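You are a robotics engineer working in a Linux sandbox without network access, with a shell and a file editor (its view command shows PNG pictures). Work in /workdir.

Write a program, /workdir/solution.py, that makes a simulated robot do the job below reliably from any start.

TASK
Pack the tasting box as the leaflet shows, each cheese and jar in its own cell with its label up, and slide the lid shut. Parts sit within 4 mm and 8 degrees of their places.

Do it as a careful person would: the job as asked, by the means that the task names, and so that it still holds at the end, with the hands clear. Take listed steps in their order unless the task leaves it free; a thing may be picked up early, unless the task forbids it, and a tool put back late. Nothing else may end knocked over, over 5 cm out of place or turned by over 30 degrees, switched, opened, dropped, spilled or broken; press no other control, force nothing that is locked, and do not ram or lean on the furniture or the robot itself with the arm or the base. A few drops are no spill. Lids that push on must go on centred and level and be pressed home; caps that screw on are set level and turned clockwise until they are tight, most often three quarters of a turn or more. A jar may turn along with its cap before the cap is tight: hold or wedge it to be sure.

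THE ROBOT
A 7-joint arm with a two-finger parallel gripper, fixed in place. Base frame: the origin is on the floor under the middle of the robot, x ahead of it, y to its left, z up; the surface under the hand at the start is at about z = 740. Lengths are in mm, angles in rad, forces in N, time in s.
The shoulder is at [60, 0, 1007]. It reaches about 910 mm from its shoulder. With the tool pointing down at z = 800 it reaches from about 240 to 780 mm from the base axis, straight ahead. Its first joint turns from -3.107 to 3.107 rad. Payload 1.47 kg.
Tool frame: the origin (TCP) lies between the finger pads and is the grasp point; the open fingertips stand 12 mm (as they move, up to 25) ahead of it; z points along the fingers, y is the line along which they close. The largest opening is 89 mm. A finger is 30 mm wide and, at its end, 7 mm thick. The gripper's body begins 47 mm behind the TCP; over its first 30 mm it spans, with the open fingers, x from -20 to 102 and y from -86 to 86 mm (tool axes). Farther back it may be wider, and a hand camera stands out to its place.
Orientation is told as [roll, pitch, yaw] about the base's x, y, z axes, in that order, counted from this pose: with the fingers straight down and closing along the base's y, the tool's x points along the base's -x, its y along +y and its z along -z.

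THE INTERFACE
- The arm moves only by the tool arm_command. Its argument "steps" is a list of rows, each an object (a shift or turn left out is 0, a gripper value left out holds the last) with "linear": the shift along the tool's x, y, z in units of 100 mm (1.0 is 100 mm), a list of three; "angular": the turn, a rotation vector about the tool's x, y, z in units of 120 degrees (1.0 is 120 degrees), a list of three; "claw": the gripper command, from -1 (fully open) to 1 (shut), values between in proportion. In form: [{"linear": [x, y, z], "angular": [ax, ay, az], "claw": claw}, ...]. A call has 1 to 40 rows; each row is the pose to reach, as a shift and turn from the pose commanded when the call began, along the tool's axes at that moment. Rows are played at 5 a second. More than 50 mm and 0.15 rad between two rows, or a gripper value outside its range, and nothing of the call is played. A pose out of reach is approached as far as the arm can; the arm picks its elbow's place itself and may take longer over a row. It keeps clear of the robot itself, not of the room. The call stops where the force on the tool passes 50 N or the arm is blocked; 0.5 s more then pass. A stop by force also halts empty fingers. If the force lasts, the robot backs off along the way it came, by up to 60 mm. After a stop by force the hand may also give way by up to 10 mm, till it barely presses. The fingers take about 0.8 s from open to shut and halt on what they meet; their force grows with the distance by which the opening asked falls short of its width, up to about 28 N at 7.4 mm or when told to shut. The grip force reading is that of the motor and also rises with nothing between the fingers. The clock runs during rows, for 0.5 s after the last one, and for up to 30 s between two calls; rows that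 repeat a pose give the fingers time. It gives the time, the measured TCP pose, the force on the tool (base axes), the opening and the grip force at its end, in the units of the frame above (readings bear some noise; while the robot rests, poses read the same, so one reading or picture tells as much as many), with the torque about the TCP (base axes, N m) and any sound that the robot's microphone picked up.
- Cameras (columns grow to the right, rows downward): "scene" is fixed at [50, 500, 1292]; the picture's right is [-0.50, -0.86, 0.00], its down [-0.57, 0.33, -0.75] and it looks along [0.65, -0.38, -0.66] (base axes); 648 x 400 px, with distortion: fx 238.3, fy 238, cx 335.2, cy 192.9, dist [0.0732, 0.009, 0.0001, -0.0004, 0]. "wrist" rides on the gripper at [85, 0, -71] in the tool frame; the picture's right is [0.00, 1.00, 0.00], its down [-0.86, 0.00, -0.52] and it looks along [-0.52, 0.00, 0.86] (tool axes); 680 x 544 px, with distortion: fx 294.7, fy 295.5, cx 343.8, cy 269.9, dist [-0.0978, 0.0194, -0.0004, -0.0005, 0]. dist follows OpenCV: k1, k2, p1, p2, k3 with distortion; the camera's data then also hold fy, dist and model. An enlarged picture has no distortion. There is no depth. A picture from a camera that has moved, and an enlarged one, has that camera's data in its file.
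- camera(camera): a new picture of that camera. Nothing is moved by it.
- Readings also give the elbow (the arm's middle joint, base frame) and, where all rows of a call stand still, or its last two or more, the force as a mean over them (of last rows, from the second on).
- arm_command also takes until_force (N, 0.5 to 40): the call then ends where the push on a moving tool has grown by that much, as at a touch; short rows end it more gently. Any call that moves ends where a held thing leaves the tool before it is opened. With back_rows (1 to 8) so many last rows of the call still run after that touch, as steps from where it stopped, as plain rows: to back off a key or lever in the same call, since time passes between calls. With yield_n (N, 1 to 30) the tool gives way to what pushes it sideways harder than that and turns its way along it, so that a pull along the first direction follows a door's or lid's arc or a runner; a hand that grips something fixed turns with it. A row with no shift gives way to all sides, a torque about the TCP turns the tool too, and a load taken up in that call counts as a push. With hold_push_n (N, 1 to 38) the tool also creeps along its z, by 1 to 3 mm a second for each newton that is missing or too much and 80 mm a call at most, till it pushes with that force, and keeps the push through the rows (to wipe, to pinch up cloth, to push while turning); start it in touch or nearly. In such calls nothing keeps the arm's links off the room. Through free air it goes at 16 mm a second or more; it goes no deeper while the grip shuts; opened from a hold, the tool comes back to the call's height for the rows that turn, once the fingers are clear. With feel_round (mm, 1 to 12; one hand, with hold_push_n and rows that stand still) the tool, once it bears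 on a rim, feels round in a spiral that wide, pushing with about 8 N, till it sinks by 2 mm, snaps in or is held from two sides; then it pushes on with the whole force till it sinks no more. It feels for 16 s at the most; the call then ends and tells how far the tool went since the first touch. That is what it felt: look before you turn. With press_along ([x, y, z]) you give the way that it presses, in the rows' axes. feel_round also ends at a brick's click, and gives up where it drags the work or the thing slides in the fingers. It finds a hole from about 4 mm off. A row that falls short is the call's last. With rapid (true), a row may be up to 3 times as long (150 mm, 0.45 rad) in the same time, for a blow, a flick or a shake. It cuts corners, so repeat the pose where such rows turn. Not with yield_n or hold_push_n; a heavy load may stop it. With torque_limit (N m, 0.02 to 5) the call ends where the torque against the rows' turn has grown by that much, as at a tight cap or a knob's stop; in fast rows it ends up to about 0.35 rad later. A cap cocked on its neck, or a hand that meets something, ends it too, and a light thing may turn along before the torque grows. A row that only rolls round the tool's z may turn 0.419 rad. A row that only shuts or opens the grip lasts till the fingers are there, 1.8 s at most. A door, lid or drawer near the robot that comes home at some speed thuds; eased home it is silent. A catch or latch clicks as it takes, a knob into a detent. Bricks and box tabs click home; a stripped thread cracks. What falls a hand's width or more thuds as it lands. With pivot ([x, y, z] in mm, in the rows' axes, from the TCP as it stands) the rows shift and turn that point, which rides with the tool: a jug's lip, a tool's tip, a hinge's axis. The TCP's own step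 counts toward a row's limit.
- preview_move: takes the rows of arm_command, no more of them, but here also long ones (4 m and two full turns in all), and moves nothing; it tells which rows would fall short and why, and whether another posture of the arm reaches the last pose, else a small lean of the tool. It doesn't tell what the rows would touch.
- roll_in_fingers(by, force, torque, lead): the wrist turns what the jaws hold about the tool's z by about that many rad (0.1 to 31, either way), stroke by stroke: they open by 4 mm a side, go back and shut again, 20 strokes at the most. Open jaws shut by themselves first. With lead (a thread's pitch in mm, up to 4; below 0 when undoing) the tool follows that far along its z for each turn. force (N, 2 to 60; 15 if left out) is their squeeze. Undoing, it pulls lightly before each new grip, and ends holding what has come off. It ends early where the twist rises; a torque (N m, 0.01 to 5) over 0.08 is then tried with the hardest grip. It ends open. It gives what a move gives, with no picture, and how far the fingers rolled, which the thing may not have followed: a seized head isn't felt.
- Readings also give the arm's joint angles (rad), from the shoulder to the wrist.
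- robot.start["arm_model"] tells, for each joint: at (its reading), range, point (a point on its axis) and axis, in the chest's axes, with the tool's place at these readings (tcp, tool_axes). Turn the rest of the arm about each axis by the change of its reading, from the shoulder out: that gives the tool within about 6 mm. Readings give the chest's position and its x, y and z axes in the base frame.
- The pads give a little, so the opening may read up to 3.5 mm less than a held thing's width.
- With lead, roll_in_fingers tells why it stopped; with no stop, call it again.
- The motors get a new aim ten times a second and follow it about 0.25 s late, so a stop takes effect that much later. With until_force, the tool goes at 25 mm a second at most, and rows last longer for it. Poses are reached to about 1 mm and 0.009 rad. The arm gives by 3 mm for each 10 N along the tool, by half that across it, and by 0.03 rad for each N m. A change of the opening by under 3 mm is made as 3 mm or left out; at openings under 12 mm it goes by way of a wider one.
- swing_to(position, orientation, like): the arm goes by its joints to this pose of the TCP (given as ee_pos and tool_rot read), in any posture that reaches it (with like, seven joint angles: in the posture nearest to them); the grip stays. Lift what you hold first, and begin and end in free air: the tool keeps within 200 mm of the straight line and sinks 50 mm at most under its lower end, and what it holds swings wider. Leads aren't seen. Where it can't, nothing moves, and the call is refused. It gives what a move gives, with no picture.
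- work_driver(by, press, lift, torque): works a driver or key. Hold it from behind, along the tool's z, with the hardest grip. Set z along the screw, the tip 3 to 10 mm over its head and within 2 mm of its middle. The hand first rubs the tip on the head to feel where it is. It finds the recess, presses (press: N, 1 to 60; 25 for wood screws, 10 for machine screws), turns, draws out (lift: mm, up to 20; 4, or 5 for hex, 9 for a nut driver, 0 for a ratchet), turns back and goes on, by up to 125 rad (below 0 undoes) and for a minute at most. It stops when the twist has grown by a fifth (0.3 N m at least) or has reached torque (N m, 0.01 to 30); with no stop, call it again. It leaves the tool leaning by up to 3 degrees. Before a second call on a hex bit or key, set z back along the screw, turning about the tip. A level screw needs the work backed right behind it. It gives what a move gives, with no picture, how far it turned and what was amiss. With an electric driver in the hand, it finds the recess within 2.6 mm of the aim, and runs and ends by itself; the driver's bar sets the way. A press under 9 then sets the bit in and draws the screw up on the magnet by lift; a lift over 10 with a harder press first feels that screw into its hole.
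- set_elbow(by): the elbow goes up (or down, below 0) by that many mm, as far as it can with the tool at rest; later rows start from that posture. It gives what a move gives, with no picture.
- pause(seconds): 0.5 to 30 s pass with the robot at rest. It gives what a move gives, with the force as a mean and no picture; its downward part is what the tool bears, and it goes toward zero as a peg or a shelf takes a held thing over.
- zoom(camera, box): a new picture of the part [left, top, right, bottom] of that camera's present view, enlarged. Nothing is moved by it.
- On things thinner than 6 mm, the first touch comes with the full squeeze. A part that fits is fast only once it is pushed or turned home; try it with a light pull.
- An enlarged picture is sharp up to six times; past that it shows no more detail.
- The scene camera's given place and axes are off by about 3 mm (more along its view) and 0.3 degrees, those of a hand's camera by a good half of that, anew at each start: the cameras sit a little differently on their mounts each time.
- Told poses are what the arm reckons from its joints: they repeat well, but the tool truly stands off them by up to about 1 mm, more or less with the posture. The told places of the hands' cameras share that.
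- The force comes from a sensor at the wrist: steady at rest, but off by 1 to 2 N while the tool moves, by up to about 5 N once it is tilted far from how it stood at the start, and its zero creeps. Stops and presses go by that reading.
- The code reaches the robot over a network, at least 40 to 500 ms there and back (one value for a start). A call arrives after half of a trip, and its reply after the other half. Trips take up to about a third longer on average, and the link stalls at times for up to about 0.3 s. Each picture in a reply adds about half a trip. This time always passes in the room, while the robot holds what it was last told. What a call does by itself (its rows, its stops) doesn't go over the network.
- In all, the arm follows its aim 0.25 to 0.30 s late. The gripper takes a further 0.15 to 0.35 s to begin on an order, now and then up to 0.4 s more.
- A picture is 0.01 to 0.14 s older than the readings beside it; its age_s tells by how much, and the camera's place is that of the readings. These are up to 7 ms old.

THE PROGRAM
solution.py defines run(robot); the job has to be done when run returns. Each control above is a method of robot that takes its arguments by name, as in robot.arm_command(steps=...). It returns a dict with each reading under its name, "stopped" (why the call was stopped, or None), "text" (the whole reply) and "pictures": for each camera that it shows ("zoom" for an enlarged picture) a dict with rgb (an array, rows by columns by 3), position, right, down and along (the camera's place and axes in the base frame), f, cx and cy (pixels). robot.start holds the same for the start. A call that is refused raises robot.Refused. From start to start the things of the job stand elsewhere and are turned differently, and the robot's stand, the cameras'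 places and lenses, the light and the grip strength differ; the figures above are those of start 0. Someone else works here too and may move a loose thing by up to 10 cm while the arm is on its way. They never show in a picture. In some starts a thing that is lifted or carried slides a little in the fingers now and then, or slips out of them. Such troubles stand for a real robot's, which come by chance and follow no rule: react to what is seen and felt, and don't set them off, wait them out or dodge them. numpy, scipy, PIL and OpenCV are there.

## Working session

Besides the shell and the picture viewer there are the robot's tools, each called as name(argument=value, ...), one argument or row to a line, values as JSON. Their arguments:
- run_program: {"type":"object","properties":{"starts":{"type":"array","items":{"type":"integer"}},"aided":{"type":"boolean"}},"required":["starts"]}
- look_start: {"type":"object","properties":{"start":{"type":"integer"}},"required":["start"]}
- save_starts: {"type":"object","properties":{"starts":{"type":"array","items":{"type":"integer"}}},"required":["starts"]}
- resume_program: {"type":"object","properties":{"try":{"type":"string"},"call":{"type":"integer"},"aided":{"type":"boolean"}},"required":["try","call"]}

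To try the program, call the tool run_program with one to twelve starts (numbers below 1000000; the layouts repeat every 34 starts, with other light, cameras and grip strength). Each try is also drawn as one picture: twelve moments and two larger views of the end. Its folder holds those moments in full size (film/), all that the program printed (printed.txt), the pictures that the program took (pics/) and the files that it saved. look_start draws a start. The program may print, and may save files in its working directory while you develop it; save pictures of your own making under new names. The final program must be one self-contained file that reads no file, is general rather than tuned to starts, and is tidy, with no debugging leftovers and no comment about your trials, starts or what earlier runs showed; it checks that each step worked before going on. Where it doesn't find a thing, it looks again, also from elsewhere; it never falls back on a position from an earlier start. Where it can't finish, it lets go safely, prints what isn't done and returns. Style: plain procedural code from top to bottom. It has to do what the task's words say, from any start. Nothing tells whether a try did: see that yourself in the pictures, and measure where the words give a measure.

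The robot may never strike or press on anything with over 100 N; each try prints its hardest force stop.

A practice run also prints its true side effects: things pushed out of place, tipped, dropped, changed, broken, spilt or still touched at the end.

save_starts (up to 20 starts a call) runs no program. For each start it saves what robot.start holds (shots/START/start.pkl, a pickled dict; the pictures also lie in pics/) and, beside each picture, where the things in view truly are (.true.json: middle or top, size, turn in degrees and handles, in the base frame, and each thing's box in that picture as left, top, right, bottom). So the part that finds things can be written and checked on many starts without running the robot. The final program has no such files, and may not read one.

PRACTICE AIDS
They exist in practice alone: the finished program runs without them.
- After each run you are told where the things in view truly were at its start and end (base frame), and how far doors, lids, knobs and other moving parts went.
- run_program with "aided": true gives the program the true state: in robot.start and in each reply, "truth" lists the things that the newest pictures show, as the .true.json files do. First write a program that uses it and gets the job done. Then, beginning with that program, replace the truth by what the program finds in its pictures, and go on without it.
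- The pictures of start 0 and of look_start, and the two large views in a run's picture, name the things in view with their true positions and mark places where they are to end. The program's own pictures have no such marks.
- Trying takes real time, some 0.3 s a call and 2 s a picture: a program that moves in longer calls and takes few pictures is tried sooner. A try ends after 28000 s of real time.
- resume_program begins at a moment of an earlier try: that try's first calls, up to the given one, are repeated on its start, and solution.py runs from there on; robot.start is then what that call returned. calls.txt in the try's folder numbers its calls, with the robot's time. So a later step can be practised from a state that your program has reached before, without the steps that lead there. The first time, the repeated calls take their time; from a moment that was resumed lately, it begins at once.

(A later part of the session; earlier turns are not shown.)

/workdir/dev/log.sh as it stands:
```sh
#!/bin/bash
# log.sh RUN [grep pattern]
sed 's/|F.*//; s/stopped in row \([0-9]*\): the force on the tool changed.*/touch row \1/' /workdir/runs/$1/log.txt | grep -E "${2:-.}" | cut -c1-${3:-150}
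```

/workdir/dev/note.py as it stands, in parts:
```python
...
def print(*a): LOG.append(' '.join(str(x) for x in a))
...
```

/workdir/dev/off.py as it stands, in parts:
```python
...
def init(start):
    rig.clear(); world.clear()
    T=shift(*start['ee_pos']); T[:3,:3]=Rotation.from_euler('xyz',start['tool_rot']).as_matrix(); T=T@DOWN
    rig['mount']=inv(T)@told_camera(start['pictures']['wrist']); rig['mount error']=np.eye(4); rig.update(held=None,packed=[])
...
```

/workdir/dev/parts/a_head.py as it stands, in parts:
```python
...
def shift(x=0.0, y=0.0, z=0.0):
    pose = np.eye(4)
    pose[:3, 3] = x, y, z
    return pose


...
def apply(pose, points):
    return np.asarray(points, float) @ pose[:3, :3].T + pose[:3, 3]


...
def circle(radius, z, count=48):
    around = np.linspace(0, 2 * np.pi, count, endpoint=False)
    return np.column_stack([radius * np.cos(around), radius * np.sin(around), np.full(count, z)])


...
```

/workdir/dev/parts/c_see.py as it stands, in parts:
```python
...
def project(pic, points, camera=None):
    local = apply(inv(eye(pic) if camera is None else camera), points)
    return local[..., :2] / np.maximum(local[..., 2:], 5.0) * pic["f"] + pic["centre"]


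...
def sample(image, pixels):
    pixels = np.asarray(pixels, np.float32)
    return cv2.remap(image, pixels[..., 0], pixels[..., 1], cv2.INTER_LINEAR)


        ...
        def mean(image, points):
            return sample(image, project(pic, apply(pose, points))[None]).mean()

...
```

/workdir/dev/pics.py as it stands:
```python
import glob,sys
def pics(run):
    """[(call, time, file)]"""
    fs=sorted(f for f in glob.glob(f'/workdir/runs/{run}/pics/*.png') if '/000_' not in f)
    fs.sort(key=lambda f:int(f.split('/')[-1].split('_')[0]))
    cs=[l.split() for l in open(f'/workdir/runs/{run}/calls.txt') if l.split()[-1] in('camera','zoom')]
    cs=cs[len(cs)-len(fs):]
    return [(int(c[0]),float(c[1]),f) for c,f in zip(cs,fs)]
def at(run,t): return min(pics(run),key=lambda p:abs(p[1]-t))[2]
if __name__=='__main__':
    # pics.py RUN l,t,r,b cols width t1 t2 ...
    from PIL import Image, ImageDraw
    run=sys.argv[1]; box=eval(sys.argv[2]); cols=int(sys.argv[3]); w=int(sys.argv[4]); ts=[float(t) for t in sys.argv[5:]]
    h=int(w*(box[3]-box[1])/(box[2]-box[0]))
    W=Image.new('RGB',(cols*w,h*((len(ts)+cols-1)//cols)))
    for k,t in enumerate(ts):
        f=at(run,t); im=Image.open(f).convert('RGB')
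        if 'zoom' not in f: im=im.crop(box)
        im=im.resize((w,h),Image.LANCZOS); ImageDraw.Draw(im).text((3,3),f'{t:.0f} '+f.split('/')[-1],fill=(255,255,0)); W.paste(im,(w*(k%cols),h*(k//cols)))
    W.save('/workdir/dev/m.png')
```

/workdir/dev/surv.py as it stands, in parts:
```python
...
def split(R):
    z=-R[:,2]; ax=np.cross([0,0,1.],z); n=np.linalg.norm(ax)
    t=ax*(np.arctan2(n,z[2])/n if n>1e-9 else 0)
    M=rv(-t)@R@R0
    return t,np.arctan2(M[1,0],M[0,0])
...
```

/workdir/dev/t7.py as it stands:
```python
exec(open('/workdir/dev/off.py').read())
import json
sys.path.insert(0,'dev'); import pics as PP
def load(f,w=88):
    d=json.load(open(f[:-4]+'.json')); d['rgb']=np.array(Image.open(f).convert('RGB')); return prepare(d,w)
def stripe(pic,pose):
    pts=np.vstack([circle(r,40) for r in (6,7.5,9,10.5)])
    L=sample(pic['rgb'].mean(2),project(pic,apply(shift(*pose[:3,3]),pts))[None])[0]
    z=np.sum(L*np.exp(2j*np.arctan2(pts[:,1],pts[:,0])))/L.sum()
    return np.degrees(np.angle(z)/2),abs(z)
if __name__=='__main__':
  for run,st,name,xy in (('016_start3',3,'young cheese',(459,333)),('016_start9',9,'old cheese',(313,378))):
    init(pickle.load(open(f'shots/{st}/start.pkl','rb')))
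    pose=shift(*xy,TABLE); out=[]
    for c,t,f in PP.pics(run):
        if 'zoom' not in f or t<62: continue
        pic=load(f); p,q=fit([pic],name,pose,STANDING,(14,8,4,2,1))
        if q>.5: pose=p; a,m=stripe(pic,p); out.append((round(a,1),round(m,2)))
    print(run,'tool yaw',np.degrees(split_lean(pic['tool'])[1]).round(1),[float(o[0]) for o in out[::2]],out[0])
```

run_program(
  starts=[3,9],
)

```text
start 3: the program ran to its end; ended at 1383 s after 598 calls; force stops 0; side effects: none; picture: runs/018_start3/film.png
truly, at the start (base frame, mm): open tasting box middle [602.0, 134.0, 773.0], turned -97.0 degrees; cross divider middle [543.0, 492.0, 761.0], turned -112.0 degrees; cross divider middle [520.0, 437.0, 761.0], turned -112.0 degrees; baby chilli cheese middle [417.0, 468.0, 760.0], turned 97.0 degrees; mini fig jam jar middle [464.0, 251.0, 762.0], turned -144.0 degrees; baby nettle cheese middle [405.0, 567.0, 760.0], turned 86.0 degrees; baby young cheese middle [459.0, 333.0, 760.0], turned 138.0 degrees; mini mustard jar middle [542.0, 302.0, 762.0], turned 109.0 degrees; baby old cheese middle [435.0, 159.0, 760.0], turned -62.0 degrees; sliding box lid middle [421.0, -29.0, 761.0], turned 90.0 degrees; lid rest middle [360.0, -5.0, 747.0], turned -100.0 degrees
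truly, at the end (base frame, mm): open tasting box middle [602.0, 134.0, 773.0], turned -97.0 degrees; cross divider middle [543.0, 492.0, 761.0], turned -112.0 degrees; cross divider middle [520.0, 437.0, 761.0], turned -112.0 degrees; baby chilli cheese middle [417.0, 468.0, 760.0], turned 97.0 degrees; mini fig jam jar middle [367.0, 243.0, 763.0], turned 113.0 degrees; baby nettle cheese middle [405.0, 567.0, 760.0], turned 86.0 degrees; baby young cheese middle [459.0, 333.0, 760.0], turned 138.0 degrees; mini mustard jar middle [624.0, -128.0, 762.0], turned 4.0 degrees; baby old cheese middle [435.0, 159.0, 760.0], turned -62.0 degrees; sliding box lid middle [421.0, -29.0, 761.0], turned 90.0 degrees; divider block middle [531.0, 464.0, 748.0], turned -112.0 degrees; lid rest middle [360.0, -5.0, 747.0], turned -100.0 degrees; leaflet middle [850.0, 224.0, 873.0], turned -94.0 degrees
[242] FAILED the chilli cheese can't be gripped  
[736] done fig jar ([583.7, -228.8, 762.4], [20.29, 90.0, 43.2]) 
[866] done mustard jar ([623.1, -127.0, 740.0], [0.0, -0.0, -0.0]) 
[1048] FAILED the nettle cheese can't be gripped  
[1219] FAILED the old cheese can't be gripped  
[1383] FAILED the young cheese can't be gripped

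start 9: the program ran to its end; ended at 1158 s after 651 calls; force stops 0; side effects: none; picture: runs/018_start9/film.png
truly, at the start (base frame, mm): open tasting box middle [419.0, 147.0, 773.0], turned 79.0 degrees; cross divider middle [549.0, 438.0, 761.0], turned -65.0 degrees; cross divider middle [574.0, 383.0, 761.0], turned -65.0 degrees; baby chilli cheese middle [283.0, 248.0, 760.0], turned -15.0 degrees; mini fig jam jar middle [267.0, 510.0, 762.0], turned -102.0 degrees; baby nettle cheese middle [569.0, 196.0, 760.0], turned -139.0 degrees; baby young cheese middle [411.0, 582.0, 760.0], turned -148.0 degrees; mini mustard jar middle [394.0, 399.0, 762.0], turned 29.0 degrees; baby old cheese middle [313.0, 378.0, 760.0], turned 18.0 degrees; sliding box lid middle [345.0, -163.0, 759.0], turned 156.0 degrees
truly, at the end (base frame, mm): 
[215] FAILED the chilli cheese can't be gripped  
[544] FAILED the fig jar can't be gripped  
[706] FAILED the mustard jar can't be gripped  
[862] FAILED the nettle cheese can't be gripped  
[1010] FAILED the old cheese can't be gripped  
[1158] FAILED the young cheese can't be gripped
```

```bash
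cd /workdir; dev/log.sh 018_start3 | sed -n '6,14p;36,100p'
```

```text
[61] calibrated [1.5, -0.7, -0.7] rms 0.20 n 4  
[78] take chilli cheese [589.07, 0.94, 776.73, 1.81, -0.49, -0.12]  
[115] spot chilli cheese q 0.88 moved 2.5 ([416.2, 468.9, 740.0], [0.0, 0.0, 6.7]) 
[123] between chilli cheese q 0.00 ([0.0, -0.4, -0.0], [0.0, 0.0, 0.0]) 
[123] missed chilli cheese  
[126] take chilli cheese [585.55, 0.94, 776.74, 1.93, -0.47, -0.18]  
[137] between chilli cheese q 0.00 ([0.1, -0.3, -0.0], [0.0, 0.0, 0.0]) 
[137] missed chilli cheese  
[140] take chilli cheese [585.49, 0.94, 776.74, 1.93, -0.47, -0.18]  
[239] between chilli cheese q 0.00 ([0.0, -0.2, -0.0], [0.0, 0.0, 0.0]) 
[239] missed chilli cheese  
[242] FAILED the chilli cheese can't be gripped  
[256] found old cheese 0.00 ([258.6, 794.0, 740.0], [0.0, -0.0, -0.0]) 
[256] take fig jar [402.34, 0.41, 779.08, 2.61, -0.25, -0.43]  
[294] spot fig jar q 0.36 moved 7.1 ([431.1, 158.0, 784.0], [-180.0, 0.0, -180.0]) 
[297] find again fig jar q 0.88 ([465.0, 251.9, 740.0], [-0.0, -0.0, -0.0]) 
[297] take fig jar [469.7, 0.57, 779.08, 2.45, -0.32, -0.38]  
[326] stop touch row 8
[332] find again fig jar q 0.79 ([386.8, 252.8, 763.0], [-0.5, -90.0, 22.84]) 
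[345] no grasp  
[345] NOW RIGHT fig jar ([387.1, 252.3, 763.0], [-11.86, -90.0, 34.71]) 
[372] found mustard jar 0.41 ([368.1, 237.0, 740.0], [0.0, 0.0, 0.0]) 
[372] take fig jar [582.32, 0.57, 779.08, 0.35, -0.17, 0.47]  
[397] spot fig jar q 0.79 moved 5.7 ([541.4, 302.1, 784.0], [180.0, -0.0, 180.0]) 
[403] between fig jar q 0.37 ([-0.4, 0.6, -0.0], [-0.0, 0.0, -0.0]) 
[427] stop touch row 8
[427] set down ([548.5, -54.2, 772.0], [109.38, 35.44, 94.62]) 
[433] find again fig jar q 1.00 ([542.8, -51.6, 763.0], [-161.7, 90.0, -169.88]) 
[448] take fig jar [507.06, -0.11, 782.46, -0.02, 0.0, -0.0]  
[504] stop touch row 8
[504] set down ([574.6, -126.8, 763.1], [116.6, 89.87, 63.66]) 
[528] take fig jar [539.69, -0.26, 780.08, 2.47, -0.31, -0.39]  
[592] stop touch row 8
[592] set down ([602.8, -234.0, 745.4], [0.08, 15.11, -22.68]) 
[598] find again fig jar q 1.00 ([605.6, -233.9, 784.0], [180.0, 0.0, 180.0]) 
[605] found leaflet 0.43 ([757.6, 225.4, 740.0], [-27.0, 0.0, -93.74]) 
[605] take fig jar [600.44, -0.42, 779.08, -0.75, 0.34, 0.37]  
[638] between fig jar q 0.59 ([-0.5, -0.1, -0.0], [0.0, 0.0, 0.0]) 
[656] stop touch row 8
[656] set down ([497.5, -246.6, 771.8], [-106.75, 22.35, -118.66]) 
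[662] find again fig jar q 1.00 ([490.3, -241.3, 763.0], [-12.77, 90.0, -34.95]) 
[675] take fig jar [514.66, -0.51, 782.46, 0.13, 0.0, -0.0]  
[732] stop touch row 8
[732] set down ([584.4, -229.5, 762.9], [-108.43, 89.82, -85.57]) 
[736] done fig jar ([583.7, -228.8, 762.4], [20.29, 90.0, 43.2]) 
[754] no grasp  
[754] NOW RIGHT mustard jar ([347.4, 234.8, 763.0], [3.41, 90.0, 28.27]) 
[792] take mustard jar [579.62, -0.4, 780.08, -2.39, 0.34, -0.37]  
[860] stop touch row 8
[860] set down ([620.5, -128.2, 746.3], [0.0, -15.17, 172.8]) 
[866] find again mustard jar q 0.73 ([623.1, -127.0, 740.0], [0.0, -0.0, -0.0]) 
[866] done mustard jar ([623.1, -127.0, 740.0], [0.0, -0.0, -0.0]) 
[882] take nettle cheese [665.75, 1.04, 776.73, 1.71, -0.5, -0.07]  
[920] spot nettle cheese q 0.85 moved 2.9 ([404.8, 567.8, 740.0], [0.0, 0.0, -5.4]) 
[926] between nettle cheese q 0.00 ([0.2, -0.2, -0.0], [0.0, 0.0, 0.0]) 
[926] missed nettle cheese  
[929] take nettle cheese [663.84, 1.04, 776.73, 1.62, -0.5, -0.02]  
[940] between nettle cheese q 0.00 ([-0.1, -0.3, -0.0], [0.0, 0.0, 0.0]) 
[940] missed nettle cheese  
[942] take nettle cheese [663.82, 1.04, 776.73, 1.62, -0.5, -0.03]  
[954] between nettle cheese q 0.00 ([0.2, -0.3, -0.0], [0.0, 0.0, 0.0]) 
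[954] missed nettle cheese  
[957] take nettle cheese [663.79, 1.04, 776.73, 1.62, -0.5, -0.03]  
[965] between nettle cheese q 0.00 ([-0.1, -0.5, -0.0], [-0.0, 0.0, -0.0]) 
[965] missed nettle cheese  
[967] take nettle cheese [663.92, 1.04, 776.73, 1.62, -0.5, -0.03]  
[978] between nettle cheese q 0.00 ([0.1, -0.5, -0.0], [0.0, 0.0, -0.0]) 
[978] missed nettle cheese  
[981] take nettle cheese [664.0, 1.04, 776.73, 1.62, -0.5, -0.03]  
[992] between nettle cheese q 0.00 ([0.0, -0.4, -0.0], [0.0, 0.0, 0.0]) 
[992] missed nettle cheese  
[995] take nettle cheese [663.85, 1.04, 776.73, 1.62, -0.5, -0.03]  
[1006] between nettle cheese q 0.00 ([-0.2, -0.3, -0.0], [0.0, 0.0, 0.0]) 
[1006] missed nettle cheese  
```

```bash
cd /workdir; python3 dev/pics.py 018_start3 140,60,540,380 4 400 294 332 397 403 433 460 598 632 638 662 820 866
```

```text
(no output)
```

View /workdir/dev/m.png

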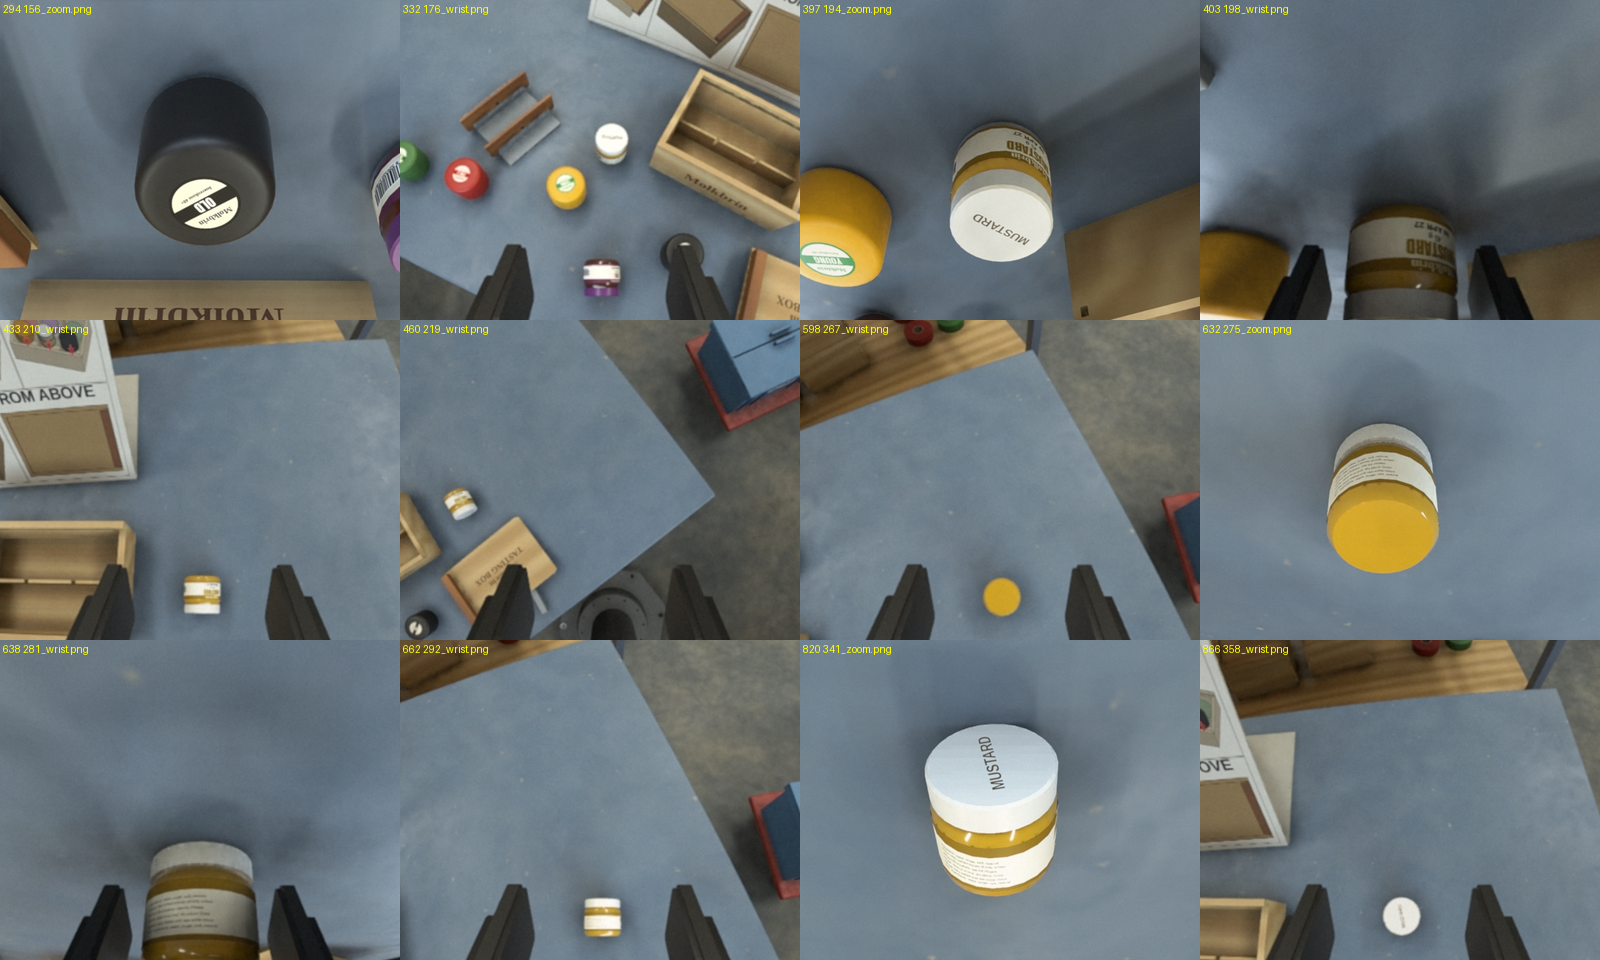

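```bash
cd /workdir && nproc && cat > dev/t9.py <<'E'
exec(open('/workdir/dev/t7.py').read().split("if __name__")[0])
init(pickle.load(open('shots/3/start.pkl','rb')))
for t in (20,25): load(PP.at('018_start3',t))
for t,name,c,yaw in ((332,'fig jar',None,0),(345,'fig jar',None,0)):
    pic=load(PP.at('018_start3',t))
    pose=shift(386.8,252.8,763)@np.block([[Rotation.from_euler('xyz',np.radians([-0.5,-90,22.84])).as_matrix(),np.zeros((3,1))],[np.zeros((1,3)),np.ones((1,1))]])
    for z in (2,5,15,28,32,39):
        band=apply(pose,circle(22,z)); band=band[band[:,2]>778]
        px=project(pic,band)[None]
        print(t,z,sample(pic['rgb'],px)[0].mean(0).round(),{k:round(float(sample(v,px).mean()),2) for k,v in pic['class'].items() if k not in('light','pale','solid') and sample(v,px).mean()>.1})
E
python3 dev/t9.py
```

```text
2
332 2 [88. 73. 67.] {'black': 0.24}
332 5 [101.  73.  66.] {'red': 0.35}
332 15 [249. 246. 233.] {'white': 1.0, 'paper': 1.0}
332 28 [116.  79.  88.] {'purple': 0.29}
332 32 [93. 71. 71.] {'red': 0.26, 'purple': 0.13}
332 39 [117.  77. 126.] {'purple': 1.0}
345 2 [37. 36. 32.] {'black': 1.0}
345 5 [36. 35. 31.] {'black': 1.0}
345 15 [26. 25. 22.] {'black': 1.0}
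345 28 [29. 29. 26.] {'black': 0.95}
345 32 [33. 33. 30.] {'black': 0.88}
345 39 [47. 47. 43.] {'black': 0.71, 'paper': 0.17}
```

```bash
cd /workdir && wc -l dev/parts/*.py && cat dev/parts/a_head.py dev/parts/b_move.py
```

```text
  228 dev/parts/a_head.py
  199 dev/parts/b_move.py
  412 dev/parts/c_see.py
  197 dev/parts/d_look.py
  197 dev/parts/e_take.py
   85 dev/parts/f_box.py
  186 dev/parts/g_pack.py
  120 dev/parts/h_lid.py
   26 dev/parts/z_run.py
 1650 total
"""Pack the tasting box as its leaflet shows and slide the lid shut.

Lengths are in mm and angles in rad. Poses are 4x4 matrices in the base frame.
A thing's own frame has its origin in the middle of its underside; +x of the box
is its low, open end and +x of the lid is its handle.
"""
import itertools

import cv2
import numpy as np
from scipy.optimize import least_squares
from scipy.spatial.transform import Rotation

TABLE = 740.0
SHOULDER = np.array([60.0, 0.0, 1007.0])
DOWN = np.diag([-1.0, 1.0, -1.0, 1.0])  # the tool at roll = pitch = yaw = 0
FULL_OPEN = 88.8

FLOOR, WEB_TOP, SILL, GROOVE_TOP, RIM = 5.0, 35.0, 54.0, 60.3, 66.0  # heights in the box
SLOT_X, CELL_X, CELL_Y = 31.33, 62.67, 32.0
HANDLE_X = 87.5
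HANDLE = (HANDLE_X - 7.6, HANDLE_X + 7.6, -59, 59, 5, 18.5)
LID_HOME = 3.5  # x of the shut lid in the box

# name: colour class, radius, height
GOODS = {
    "chilli cheese": ("red", 25.25, 40.0),
    "nettle cheese": ("green", 25.25, 40.0),
    "young cheese": ("yellow", 25.25, 40.0),
    "old cheese": ("black", 25.25, 40.0),
    "fig jar": ("purple", 21.9, 44.0),
    "mustard jar": ("white", 21.9, 44.0),
}
LABEL_RADIUS = 11.74  # of the white disc on a cheese
FLATS = 46.7  # a cheese is this wide, and steadiest, when gripped 22.5 degrees off its label's stripe
OFF_CENTRE = 9.0  # held so far along the pads, a cheese goes into a corner with the fingers clear of both walls
RIGHTING_LEAN, RIGHTING_TURN = -0.5, 1.3  # a fallen thing is gripped at this lean and turned past its tipping point
DIVIDERS = ("first divider", "second divider")

# The leaflet's steps: the dividers, the back row, the front row. name: x and y in the box
PLAN = {
    "first divider": (SLOT_X, 0), "second divider": (-SLOT_X, 0),
    "chilli cheese": (-CELL_X, CELL_Y), "nettle cheese": (CELL_X, CELL_Y), "fig jar": (0, CELL_Y),
    "young cheese": (-CELL_X, -CELL_Y), "old cheese": (CELL_X, -CELL_Y), "mustard jar": (0, -CELL_Y),
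}

rig = {}  # the robot, its last reply and what has been learnt about its camera
world = {}  # name: pose of each thing that has been found


# ---------------------------------------------------------------- geometry

def shift(x=0.0, y=0.0, z=0.0):
    pose = np.eye(4)
    pose[:3, 3] = x, y, z
    return pose


def turn(x=0.0, y=0.0, z=0.0):
    pose = np.eye(4)
    pose[:3, :3] = Rotation.from_rotvec([x, y, z]).as_matrix()
    return pose


def flat_pose(x, y, z, yaw):
    return shift(x, y, z) @ turn(z=yaw)


def inv(pose):
    return np.linalg.inv(pose)


def apply(pose, points):
    return np.asarray(points, float) @ pose[:3, :3].T + pose[:3, 3]


def rotvec(pose):
    return Rotation.from_matrix(pose[:3, :3]).as_rotvec()


def yaw_of(pose):
    return np.arctan2(pose[1, 0], pose[0, 0])


def tilt_of(pose):
    return np.arccos(np.clip(pose[2, 2], -1, 1))


def wrap(angle):
    return (angle + np.pi) % (2 * np.pi) - np.pi


def unit(v):
    return v / np.maximum(np.linalg.norm(v, axis=-1, keepdims=True), 1e-9)


def apart(a, b):
    return np.linalg.norm(a[:3, 3] - b[:3, 3])


def angle_between(a, b):
    return np.linalg.norm(rotvec(a @ inv(b)))


def nudged(pose, step):
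    """The pose shifted and turned about its own origin, along the base's axes."""
    moved = turn(*step[3:]) @ pose
    moved[:3, 3] = pose[:3, 3] + step[:3]
    return moved


def ramp(value, low, high):
    return np.clip((value - low) / (high - low), 0, 1)


def corners(slab):
    """A slab is (x0, x1, y0, y1, z0, z1)."""
    return np.array(list(itertools.product(slab[0:2], slab[2:4], slab[4:6])), float)


def grown(slab, by):
    return np.add(slab, [-by, by] * 3)


def slab_edges(slab):
    c = corners(slab)
    return [(c[i], c[i | bit]) for i in range(8) for bit in (1, 2, 4) if not i & bit]


def both_sides(slab):
    return [slab, (*slab[:2], -slab[3], -slab[2], *slab[4:])]


def chain(*points):
    return list(zip(points, points[1:]))


def mirrored(edges):
    return list(edges) + [(np.multiply(a, (1, -1, 1)), np.multiply(b, (1, -1, 1))) for a, b in edges]


def ray_hits(origin, rays, slabs):
    """Distance along each ray to each slab (rays by slabs), infinite for a miss."""
    bounds = np.asarray(slabs, float).reshape(-1, 3, 2) - origin[None, :, None]
    t = bounds[None] / np.where(np.abs(rays) < 1e-9, 1e-9, rays)[:, None, :, None]
    near, far = t.min(3).max(2), t.max(3).min(2)
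    return np.where((near < far) & (near > 0), near, np.inf)


# ---------------------------------------------------------------- shapes

def box_shape():
    slabs = [(-100, 100, -70, 70, 0, FLOOR), (-100, -92, -70, 70, 0, RIM), (92, 100, -70, 70, 0, SILL),
             (-92, 92, -2, 2, 0, WEB_TOP)]
    for slab in (-100, 100, 62, 70, 0, SILL), (-100, 100, 66, 70, 0, RIM), (-100, 100, 62, 70, GROOVE_TOP, RIM):
        slabs += both_sides(slab)
    edges = chain((100, 0, 0), (100, 70, 0), (-100, 70, 0), (-100, 0, 0))
    edges += chain((-100, 0, RIM), (-100, 70, RIM), (100, 70, RIM), (100, 62, RIM), (-92, 62, RIM), (-92, 0, RIM))
    edges += [((x, 70, 0), (x, 70, RIM)) for x in (-100, 100)]
    edges += [((92, 0, SILL), (92, 62, SILL)), ((100, 0, SILL), (100, 66, SILL))]
    edges += [((a, 2, WEB_TOP), (b, 2, WEB_TOP)) for a, b in ((-92, -36), (-27, 27), (36, 92))]
    return {"slabs": slabs, "colours": ["wood"] * len(slabs), "edges": mirrored(edges),
            "hull": (-100, 100, -70, 70, 0, RIM)}


def lid_shape():
    edges = []
    for z in 0, 5:
        edges += chain((-95.5, 0, z), (-95.5, 61, z), (-87.5, 65, z), (95.5, 65, z), (95.5, 0, z))
    return {"slabs": [(-87.5, 95.5, -65, 65, 0, 5), (-95.5, -87.5, -61.5, 61.5, 0, 5), HANDLE],
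            "colours": ["wood", "wood", "brown"], "edges": mirrored(edges) + slab_edges(HANDLE),
            "creases": False, "hull": (-95.5, 95.5, -65, 65, 0, 19)}


def plate_shape(slab, colour, shown_from=0):
    """A plate, known by its edges above some height."""
    edges = [(np.maximum(a, (-999, -999, shown_from)), b) for a, b in slab_edges(slab) if b[2] >= shown_from]
    return {"slabs": [slab], "colours": [colour], "edges": edges, "creases": False, "hull": slab}


def circle(radius, z, count=48):
    around = np.linspace(0, 2 * np.pi, count, endpoint=False)
    return np.column_stack([radius * np.cos(around), radius * np.sin(around), np.full(count, z)])


def round_shape(name):
    """A cheese is known by its rounded outline and its label, a jar by its cap; once fallen, by its whole outline."""
    colour, radius, height = GOODS[name]
    shape = {"hull": (-radius, radius, -radius, radius, 0, height), "colours": [colour, "pale"]}
    if "jar" in name:
        profile = [(radius, height - 10.3), (radius, height - 0.9), (radius - 0.9, height)]
        foot = [(radius - 2, 0), (radius + 0.5, 3), (radius + 0.5, 28)]
        shape["colours"] = ["light" if colour == "white" else colour]
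    else:
        profile, foot = [(radius - 5 + 5 * np.cos(a), z + way * 5 * np.sin(a)) for a in np.linspace(0, np.pi / 2, 4)
                         for z, way in ((5, -1), (height - 5, 1))], []
        shape["label"] = circle(LABEL_RADIUS, height)
    shape["skin"] = np.vstack([circle(*level) for level in profile])
    shape["fallen"] = {"skin": np.vstack([circle(*level) for level in profile + foot]), "colours": ["solid"]}
    return shape


SHEET = turn(x=-np.radians(27.0))  # the leaflet's sheet leans back from its bottom edge
SHAPES = {name: round_shape(name) for name in GOODS}
SHAPES.update({name: plate_shape((-2, 2, -61, 61, 0, 30), "brown", 14) for name in DIVIDERS})
SHAPES.update(box=box_shape(), lid=lid_shape(), handle=plate_shape(HANDLE, "brown"),
              leaflet=plate_shape((-210, 210, 0, 1, 0, 297), "paper"))


def middle_of(name, pose):
    return apply(pose, (0, 0, SHAPES[name]["hull"][5] / 2))


def fallen(name, pose):
    return name in GOODS and tilt_of(pose) > 0.8


def finger_tip(width):
    """How far the fingertips stand ahead of the TCP at this opening."""
    return np.sqrt(55.0 ** 2 - (width / 2 - 8.9) ** 2) - 30.0


def finger_slabs(width):
    tip, half = finger_tip(width), width / 2
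    return (both_sides((-16, 16, half, half + 7.5, tip - 40, tip))
            + both_sides((-9, 9, half, half + 15, tip - 40, tip - 7.5))
            + both_sides((-18, 18, max(half - 8, 0), half + 18, tip - 56, tip - 38))
            + [(-20, 20, -half - 42, half + 42, -80, tip - 52), (-22, 22, -55, 55, -80, -46)])


# ---------------------------------------------------------------- reach and clearance

def surface_points(slab, spacing):
    axes = [np.linspace(a, b, int(np.ceil((b - a) / spacing)) + 1) for a, b in zip(slab[::2], slab[1::2])]
    points = np.array(list(itertools.product(*axes)))
    return points[np.any((points == slab[::2]) | (points == slab[1::2]), axis=1)]


def hand_points(width):
    """Points on the hand, its camera and the wrist, in the tool frame."""
    slabs = finger_slabs(width) + [(50, 104, -28, 28, -115, -47), (-45, 45, -56, 56, -200, -75),
                                   (-55, 55, -55, 55, -300, -200)]
    return np.vstack([surface_points(slab, 8 if k < 6 else 25) for k, slab in enumerate(slabs)])


def gap_to_slab(slab, points):
    beyond = np.maximum(slab[::2] - points, points - slab[1::2])
    return np.linalg.norm(beyond.clip(0), axis=-1) + beyond.max(-1).clip(None, 0)


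def gap_to(name, points, hollow=False):
    """Distance from each point to a thing, negative inside it. The box counts as solid unless told otherwise."""
    local, hull = apply(inv(world[name]), points), SHAPES[name]["hull"]
    if name in GOODS:
        radial = np.stack([np.hypot(local[..., 0], local[..., 1]), local[..., 2]], axis=-1)
        return gap_to_slab((-99, min(hull[1], FLATS / 2), *hull[4:]), radial)
    if name == "leaflet":
        return gap_to_slab((-210, 210, 0, 130, -60, 297), local)
    return np.min([gap_to_slab(slab, local) for slab in (SHAPES[name]["slabs"] if hollow else [hull])], axis=0)


def clearance(points, skip=(), hollow=False):
    """The least distance from these points to the robot's foot and the things found so far."""
    foot = np.hypot(*(points[..., :2] - SHOULDER[:2]).T).min() - 90
    return min([foot] + [gap_to(name, points, hollow).min() for name in world if name not in skip])


def split_lean(pose):
    """A tool pose as its lean from upright (a level rotation vector) and its yaw."""
    axis = np.cross((0, 0, 1), -pose[:3, 2])
    lean = unit(axis) * np.arctan2(np.linalg.norm(axis), -pose[2, 2])
    return lean, yaw_of(turn(*-lean) @ pose @ DOWN)


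def polar(pose):
    """Radius, bearing and height about the first joint; the last joint's turn; the lean seen along the bearing."""
    x, y, z = pose[:3, 3] - (SHOULDER[0], 0, 0)
    bearing = np.arctan2(y, x)
    lean, yaw = split_lean(pose)
    return np.array([np.hypot(x, y), bearing, z, wrap(yaw - bearing - np.pi), *apply(turn(z=-bearing), lean)[:2]])


def from_polar(c):
    return (shift(SHOULDER[0]) @ turn(z=c[1]) @ shift(c[0], 0, c[2]) @ turn(c[4], c[5])
            @ turn(z=c[3] + np.pi) @ DOWN)


def stretch_left(pose):
    """How much farther the wrist could get from the shoulder at this tool pose."""
    x, y, z = apply(inv(pose), SHOULDER)
    return 648 - np.hypot(np.hypot(x, y) - 76, z + 247)


def reach_margin(pose):
    """Room to spare (mm) against full stretch, the robot's own body and the last joint's stop."""
    c = polar(pose)
    return min(stretch_left(pose) - 12, c[0] - 215, (2.7 - abs(c[3])) * 100)


def upright(x, y, z, yaw):
    return flat_pose(x, y, z, yaw) @ DOWN


def raised(pose, by):
    return shift(z=by) @ pose


def above(pose, height):
    """A tool pose this much higher, drawn in towards the robot if it is out of reach."""
    c = polar(raised(pose, height))
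    while stretch_left(from_polar(c)) < 14 and c[0] > 300:
        c[0] -= 5
    return from_polar(c)


# ---------------------------------------------------------------- moving

def call(control, **arguments):
    reply = getattr(rig["robot"], control)(**arguments)
    if "ee_pos" in reply:
        rig["now"] = reply
    return reply


def tool():
    pose = shift(*rig["now"]["ee_pos"])
    pose[:3, :3] = Rotation.from_euler("xyz", rig["now"]["tool_rot"]).as_matrix()
    return pose @ DOWN


def opening():
    return float(np.clip(rig["now"]["gripper_width"], 0, FULL_OPEN))


def claw_for(width):
    return float(np.clip(1 - 2 * width / FULL_OPEN, -1, 1))


def play(poses, width=None, **options):
    """Run through these tool poses, one per row; gives the reason if the arm was stopped.

    Rows count from the last aim rather than from the measured pose, which would make the hand hunt.
    """
    while poses:
        rows = []
        for pose in poses[:40]:
            step = inv(rig["aim"]) @ pose
            if np.linalg.norm(rotvec(step)) > 2.5:
                break
            rows.append({"linear": (step[:3, 3] / 100).tolist(), "angular": (rotvec(step) / np.radians(120)).tolist()})
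            if width is not None:
                rows[-1]["claw"] = claw_for(width)
        stopped = call("arm_command", steps=rows, **options)["stopped"]
        rig["aim"], poses = poses[len(rows) - 1], poses[len(rows):]
        if not stopped and (apart(tool(), rig["aim"]) > 15 or angle_between(tool(), rig["aim"]) > 0.06):
            stopped = "fell short"
        if stopped:
            note("stop " + stopped)
            rig["aim"] = tool()
            return stopped
    return None


def between(start, goal, step):
    change = np.concatenate([goal[:3, 3] - start[:3, 3], rotvec(goal @ inv(start))])
    count = int(np.ceil(max(np.linalg.norm(change[:3]) / step, np.linalg.norm(change[3:]) / min(0.12, step / 100), 1)))
    return [nudged(start, change * k / count) for k in range(1, count + 1)]


def route(goals, step, rest=1, **options):
    """Go straight from pose to pose, by step mm per row, and stay at the last for some rows."""
    poses = [pose for a, b in chain(rig["aim"], *goals) for pose in between(a, b, step)]
    return play(poses + [goals[-1]] * rest, **options)


def line(goal, step=25.0, rest=1, **options):
    return route([goal], step, rest, **options)


def settle(goal):
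    """Go to a pose and take out what is left between the tool and it."""
    if apart(rig["aim"], goal) > 2 or angle_between(rig["aim"], goal) > 0.01:
        line(goal, 15)
    for _ in range(3):
        askew = angle_between(tool(), goal) > 0.006
        if apart(tool(), goal) < 0.45 and not askew:
            break
        rig["aim"] = tool() if askew else shift(*(tool() - rig["aim"])[:3, 3]) @ rig["aim"]
        line(goal)


def grip(width):
    call("arm_command", steps=[{"claw": claw_for(width)}] * 2)


def polar_path(stations, step):
    poses = []
    for a, b in zip(stations, stations[1:]):
        d = b - a
        length = np.linalg.norm([d[0], d[1] * max(a[0], b[0]), d[2]])
        angle = abs(d[1] + d[3]) + np.hypot(d[4], d[5]) + abs(d[1]) * max(np.hypot(*a[4:]), np.hypot(*b[4:]))
        count = int(np.ceil(max(length / step, angle / (step * 0.003)) - 0.01))
        poses += [from_polar(a + d * k / count) for k in range(1, count + 1)]
    return poses


def travel(goal):
    """Swing to a pose in free air, by the lowest way that keeps the hand and its load clear, and come to rest."""
    start, end = polar(tool()), polar(goal)
    start[3] += 2 * np.pi * np.round((-rig["now"]["joint angles"][6] - start[3]) / (2 * np.pi))
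    points, held = hand_points(opening()), rig["held"]
    if held:
        points = np.vstack([points, apply(rig["in hand"], surface_points(SHAPES[held]["hull"], 20))])
    wanted = min(14, clearance(apply(tool(), points), [held]) - 1, clearance(apply(goal, points), [held]) - 1)
    best = (-np.inf, [])
    for height, radius in itertools.product((0, 870, 910, 960, 1040, 1120), (900, 560, 470, 380, 320)):
        stations = [start, start.copy(), end.copy(), end]
        for c in stations[1:3]:
            c[0], c[2] = min(c[0], radius), max(c[2], height)
        path = polar_path(stations, 24 if held else 42) + [goal]
        room = min(min(clearance(apply(pose, points), [held]), stretch_left(pose) + 20) for pose in path)
        if room > best[0]:
            best = (room, path)
        if room >= wanted:
            break
    rig["aim"] = tool()
    return play(best[1] + [goal] * 2)
```

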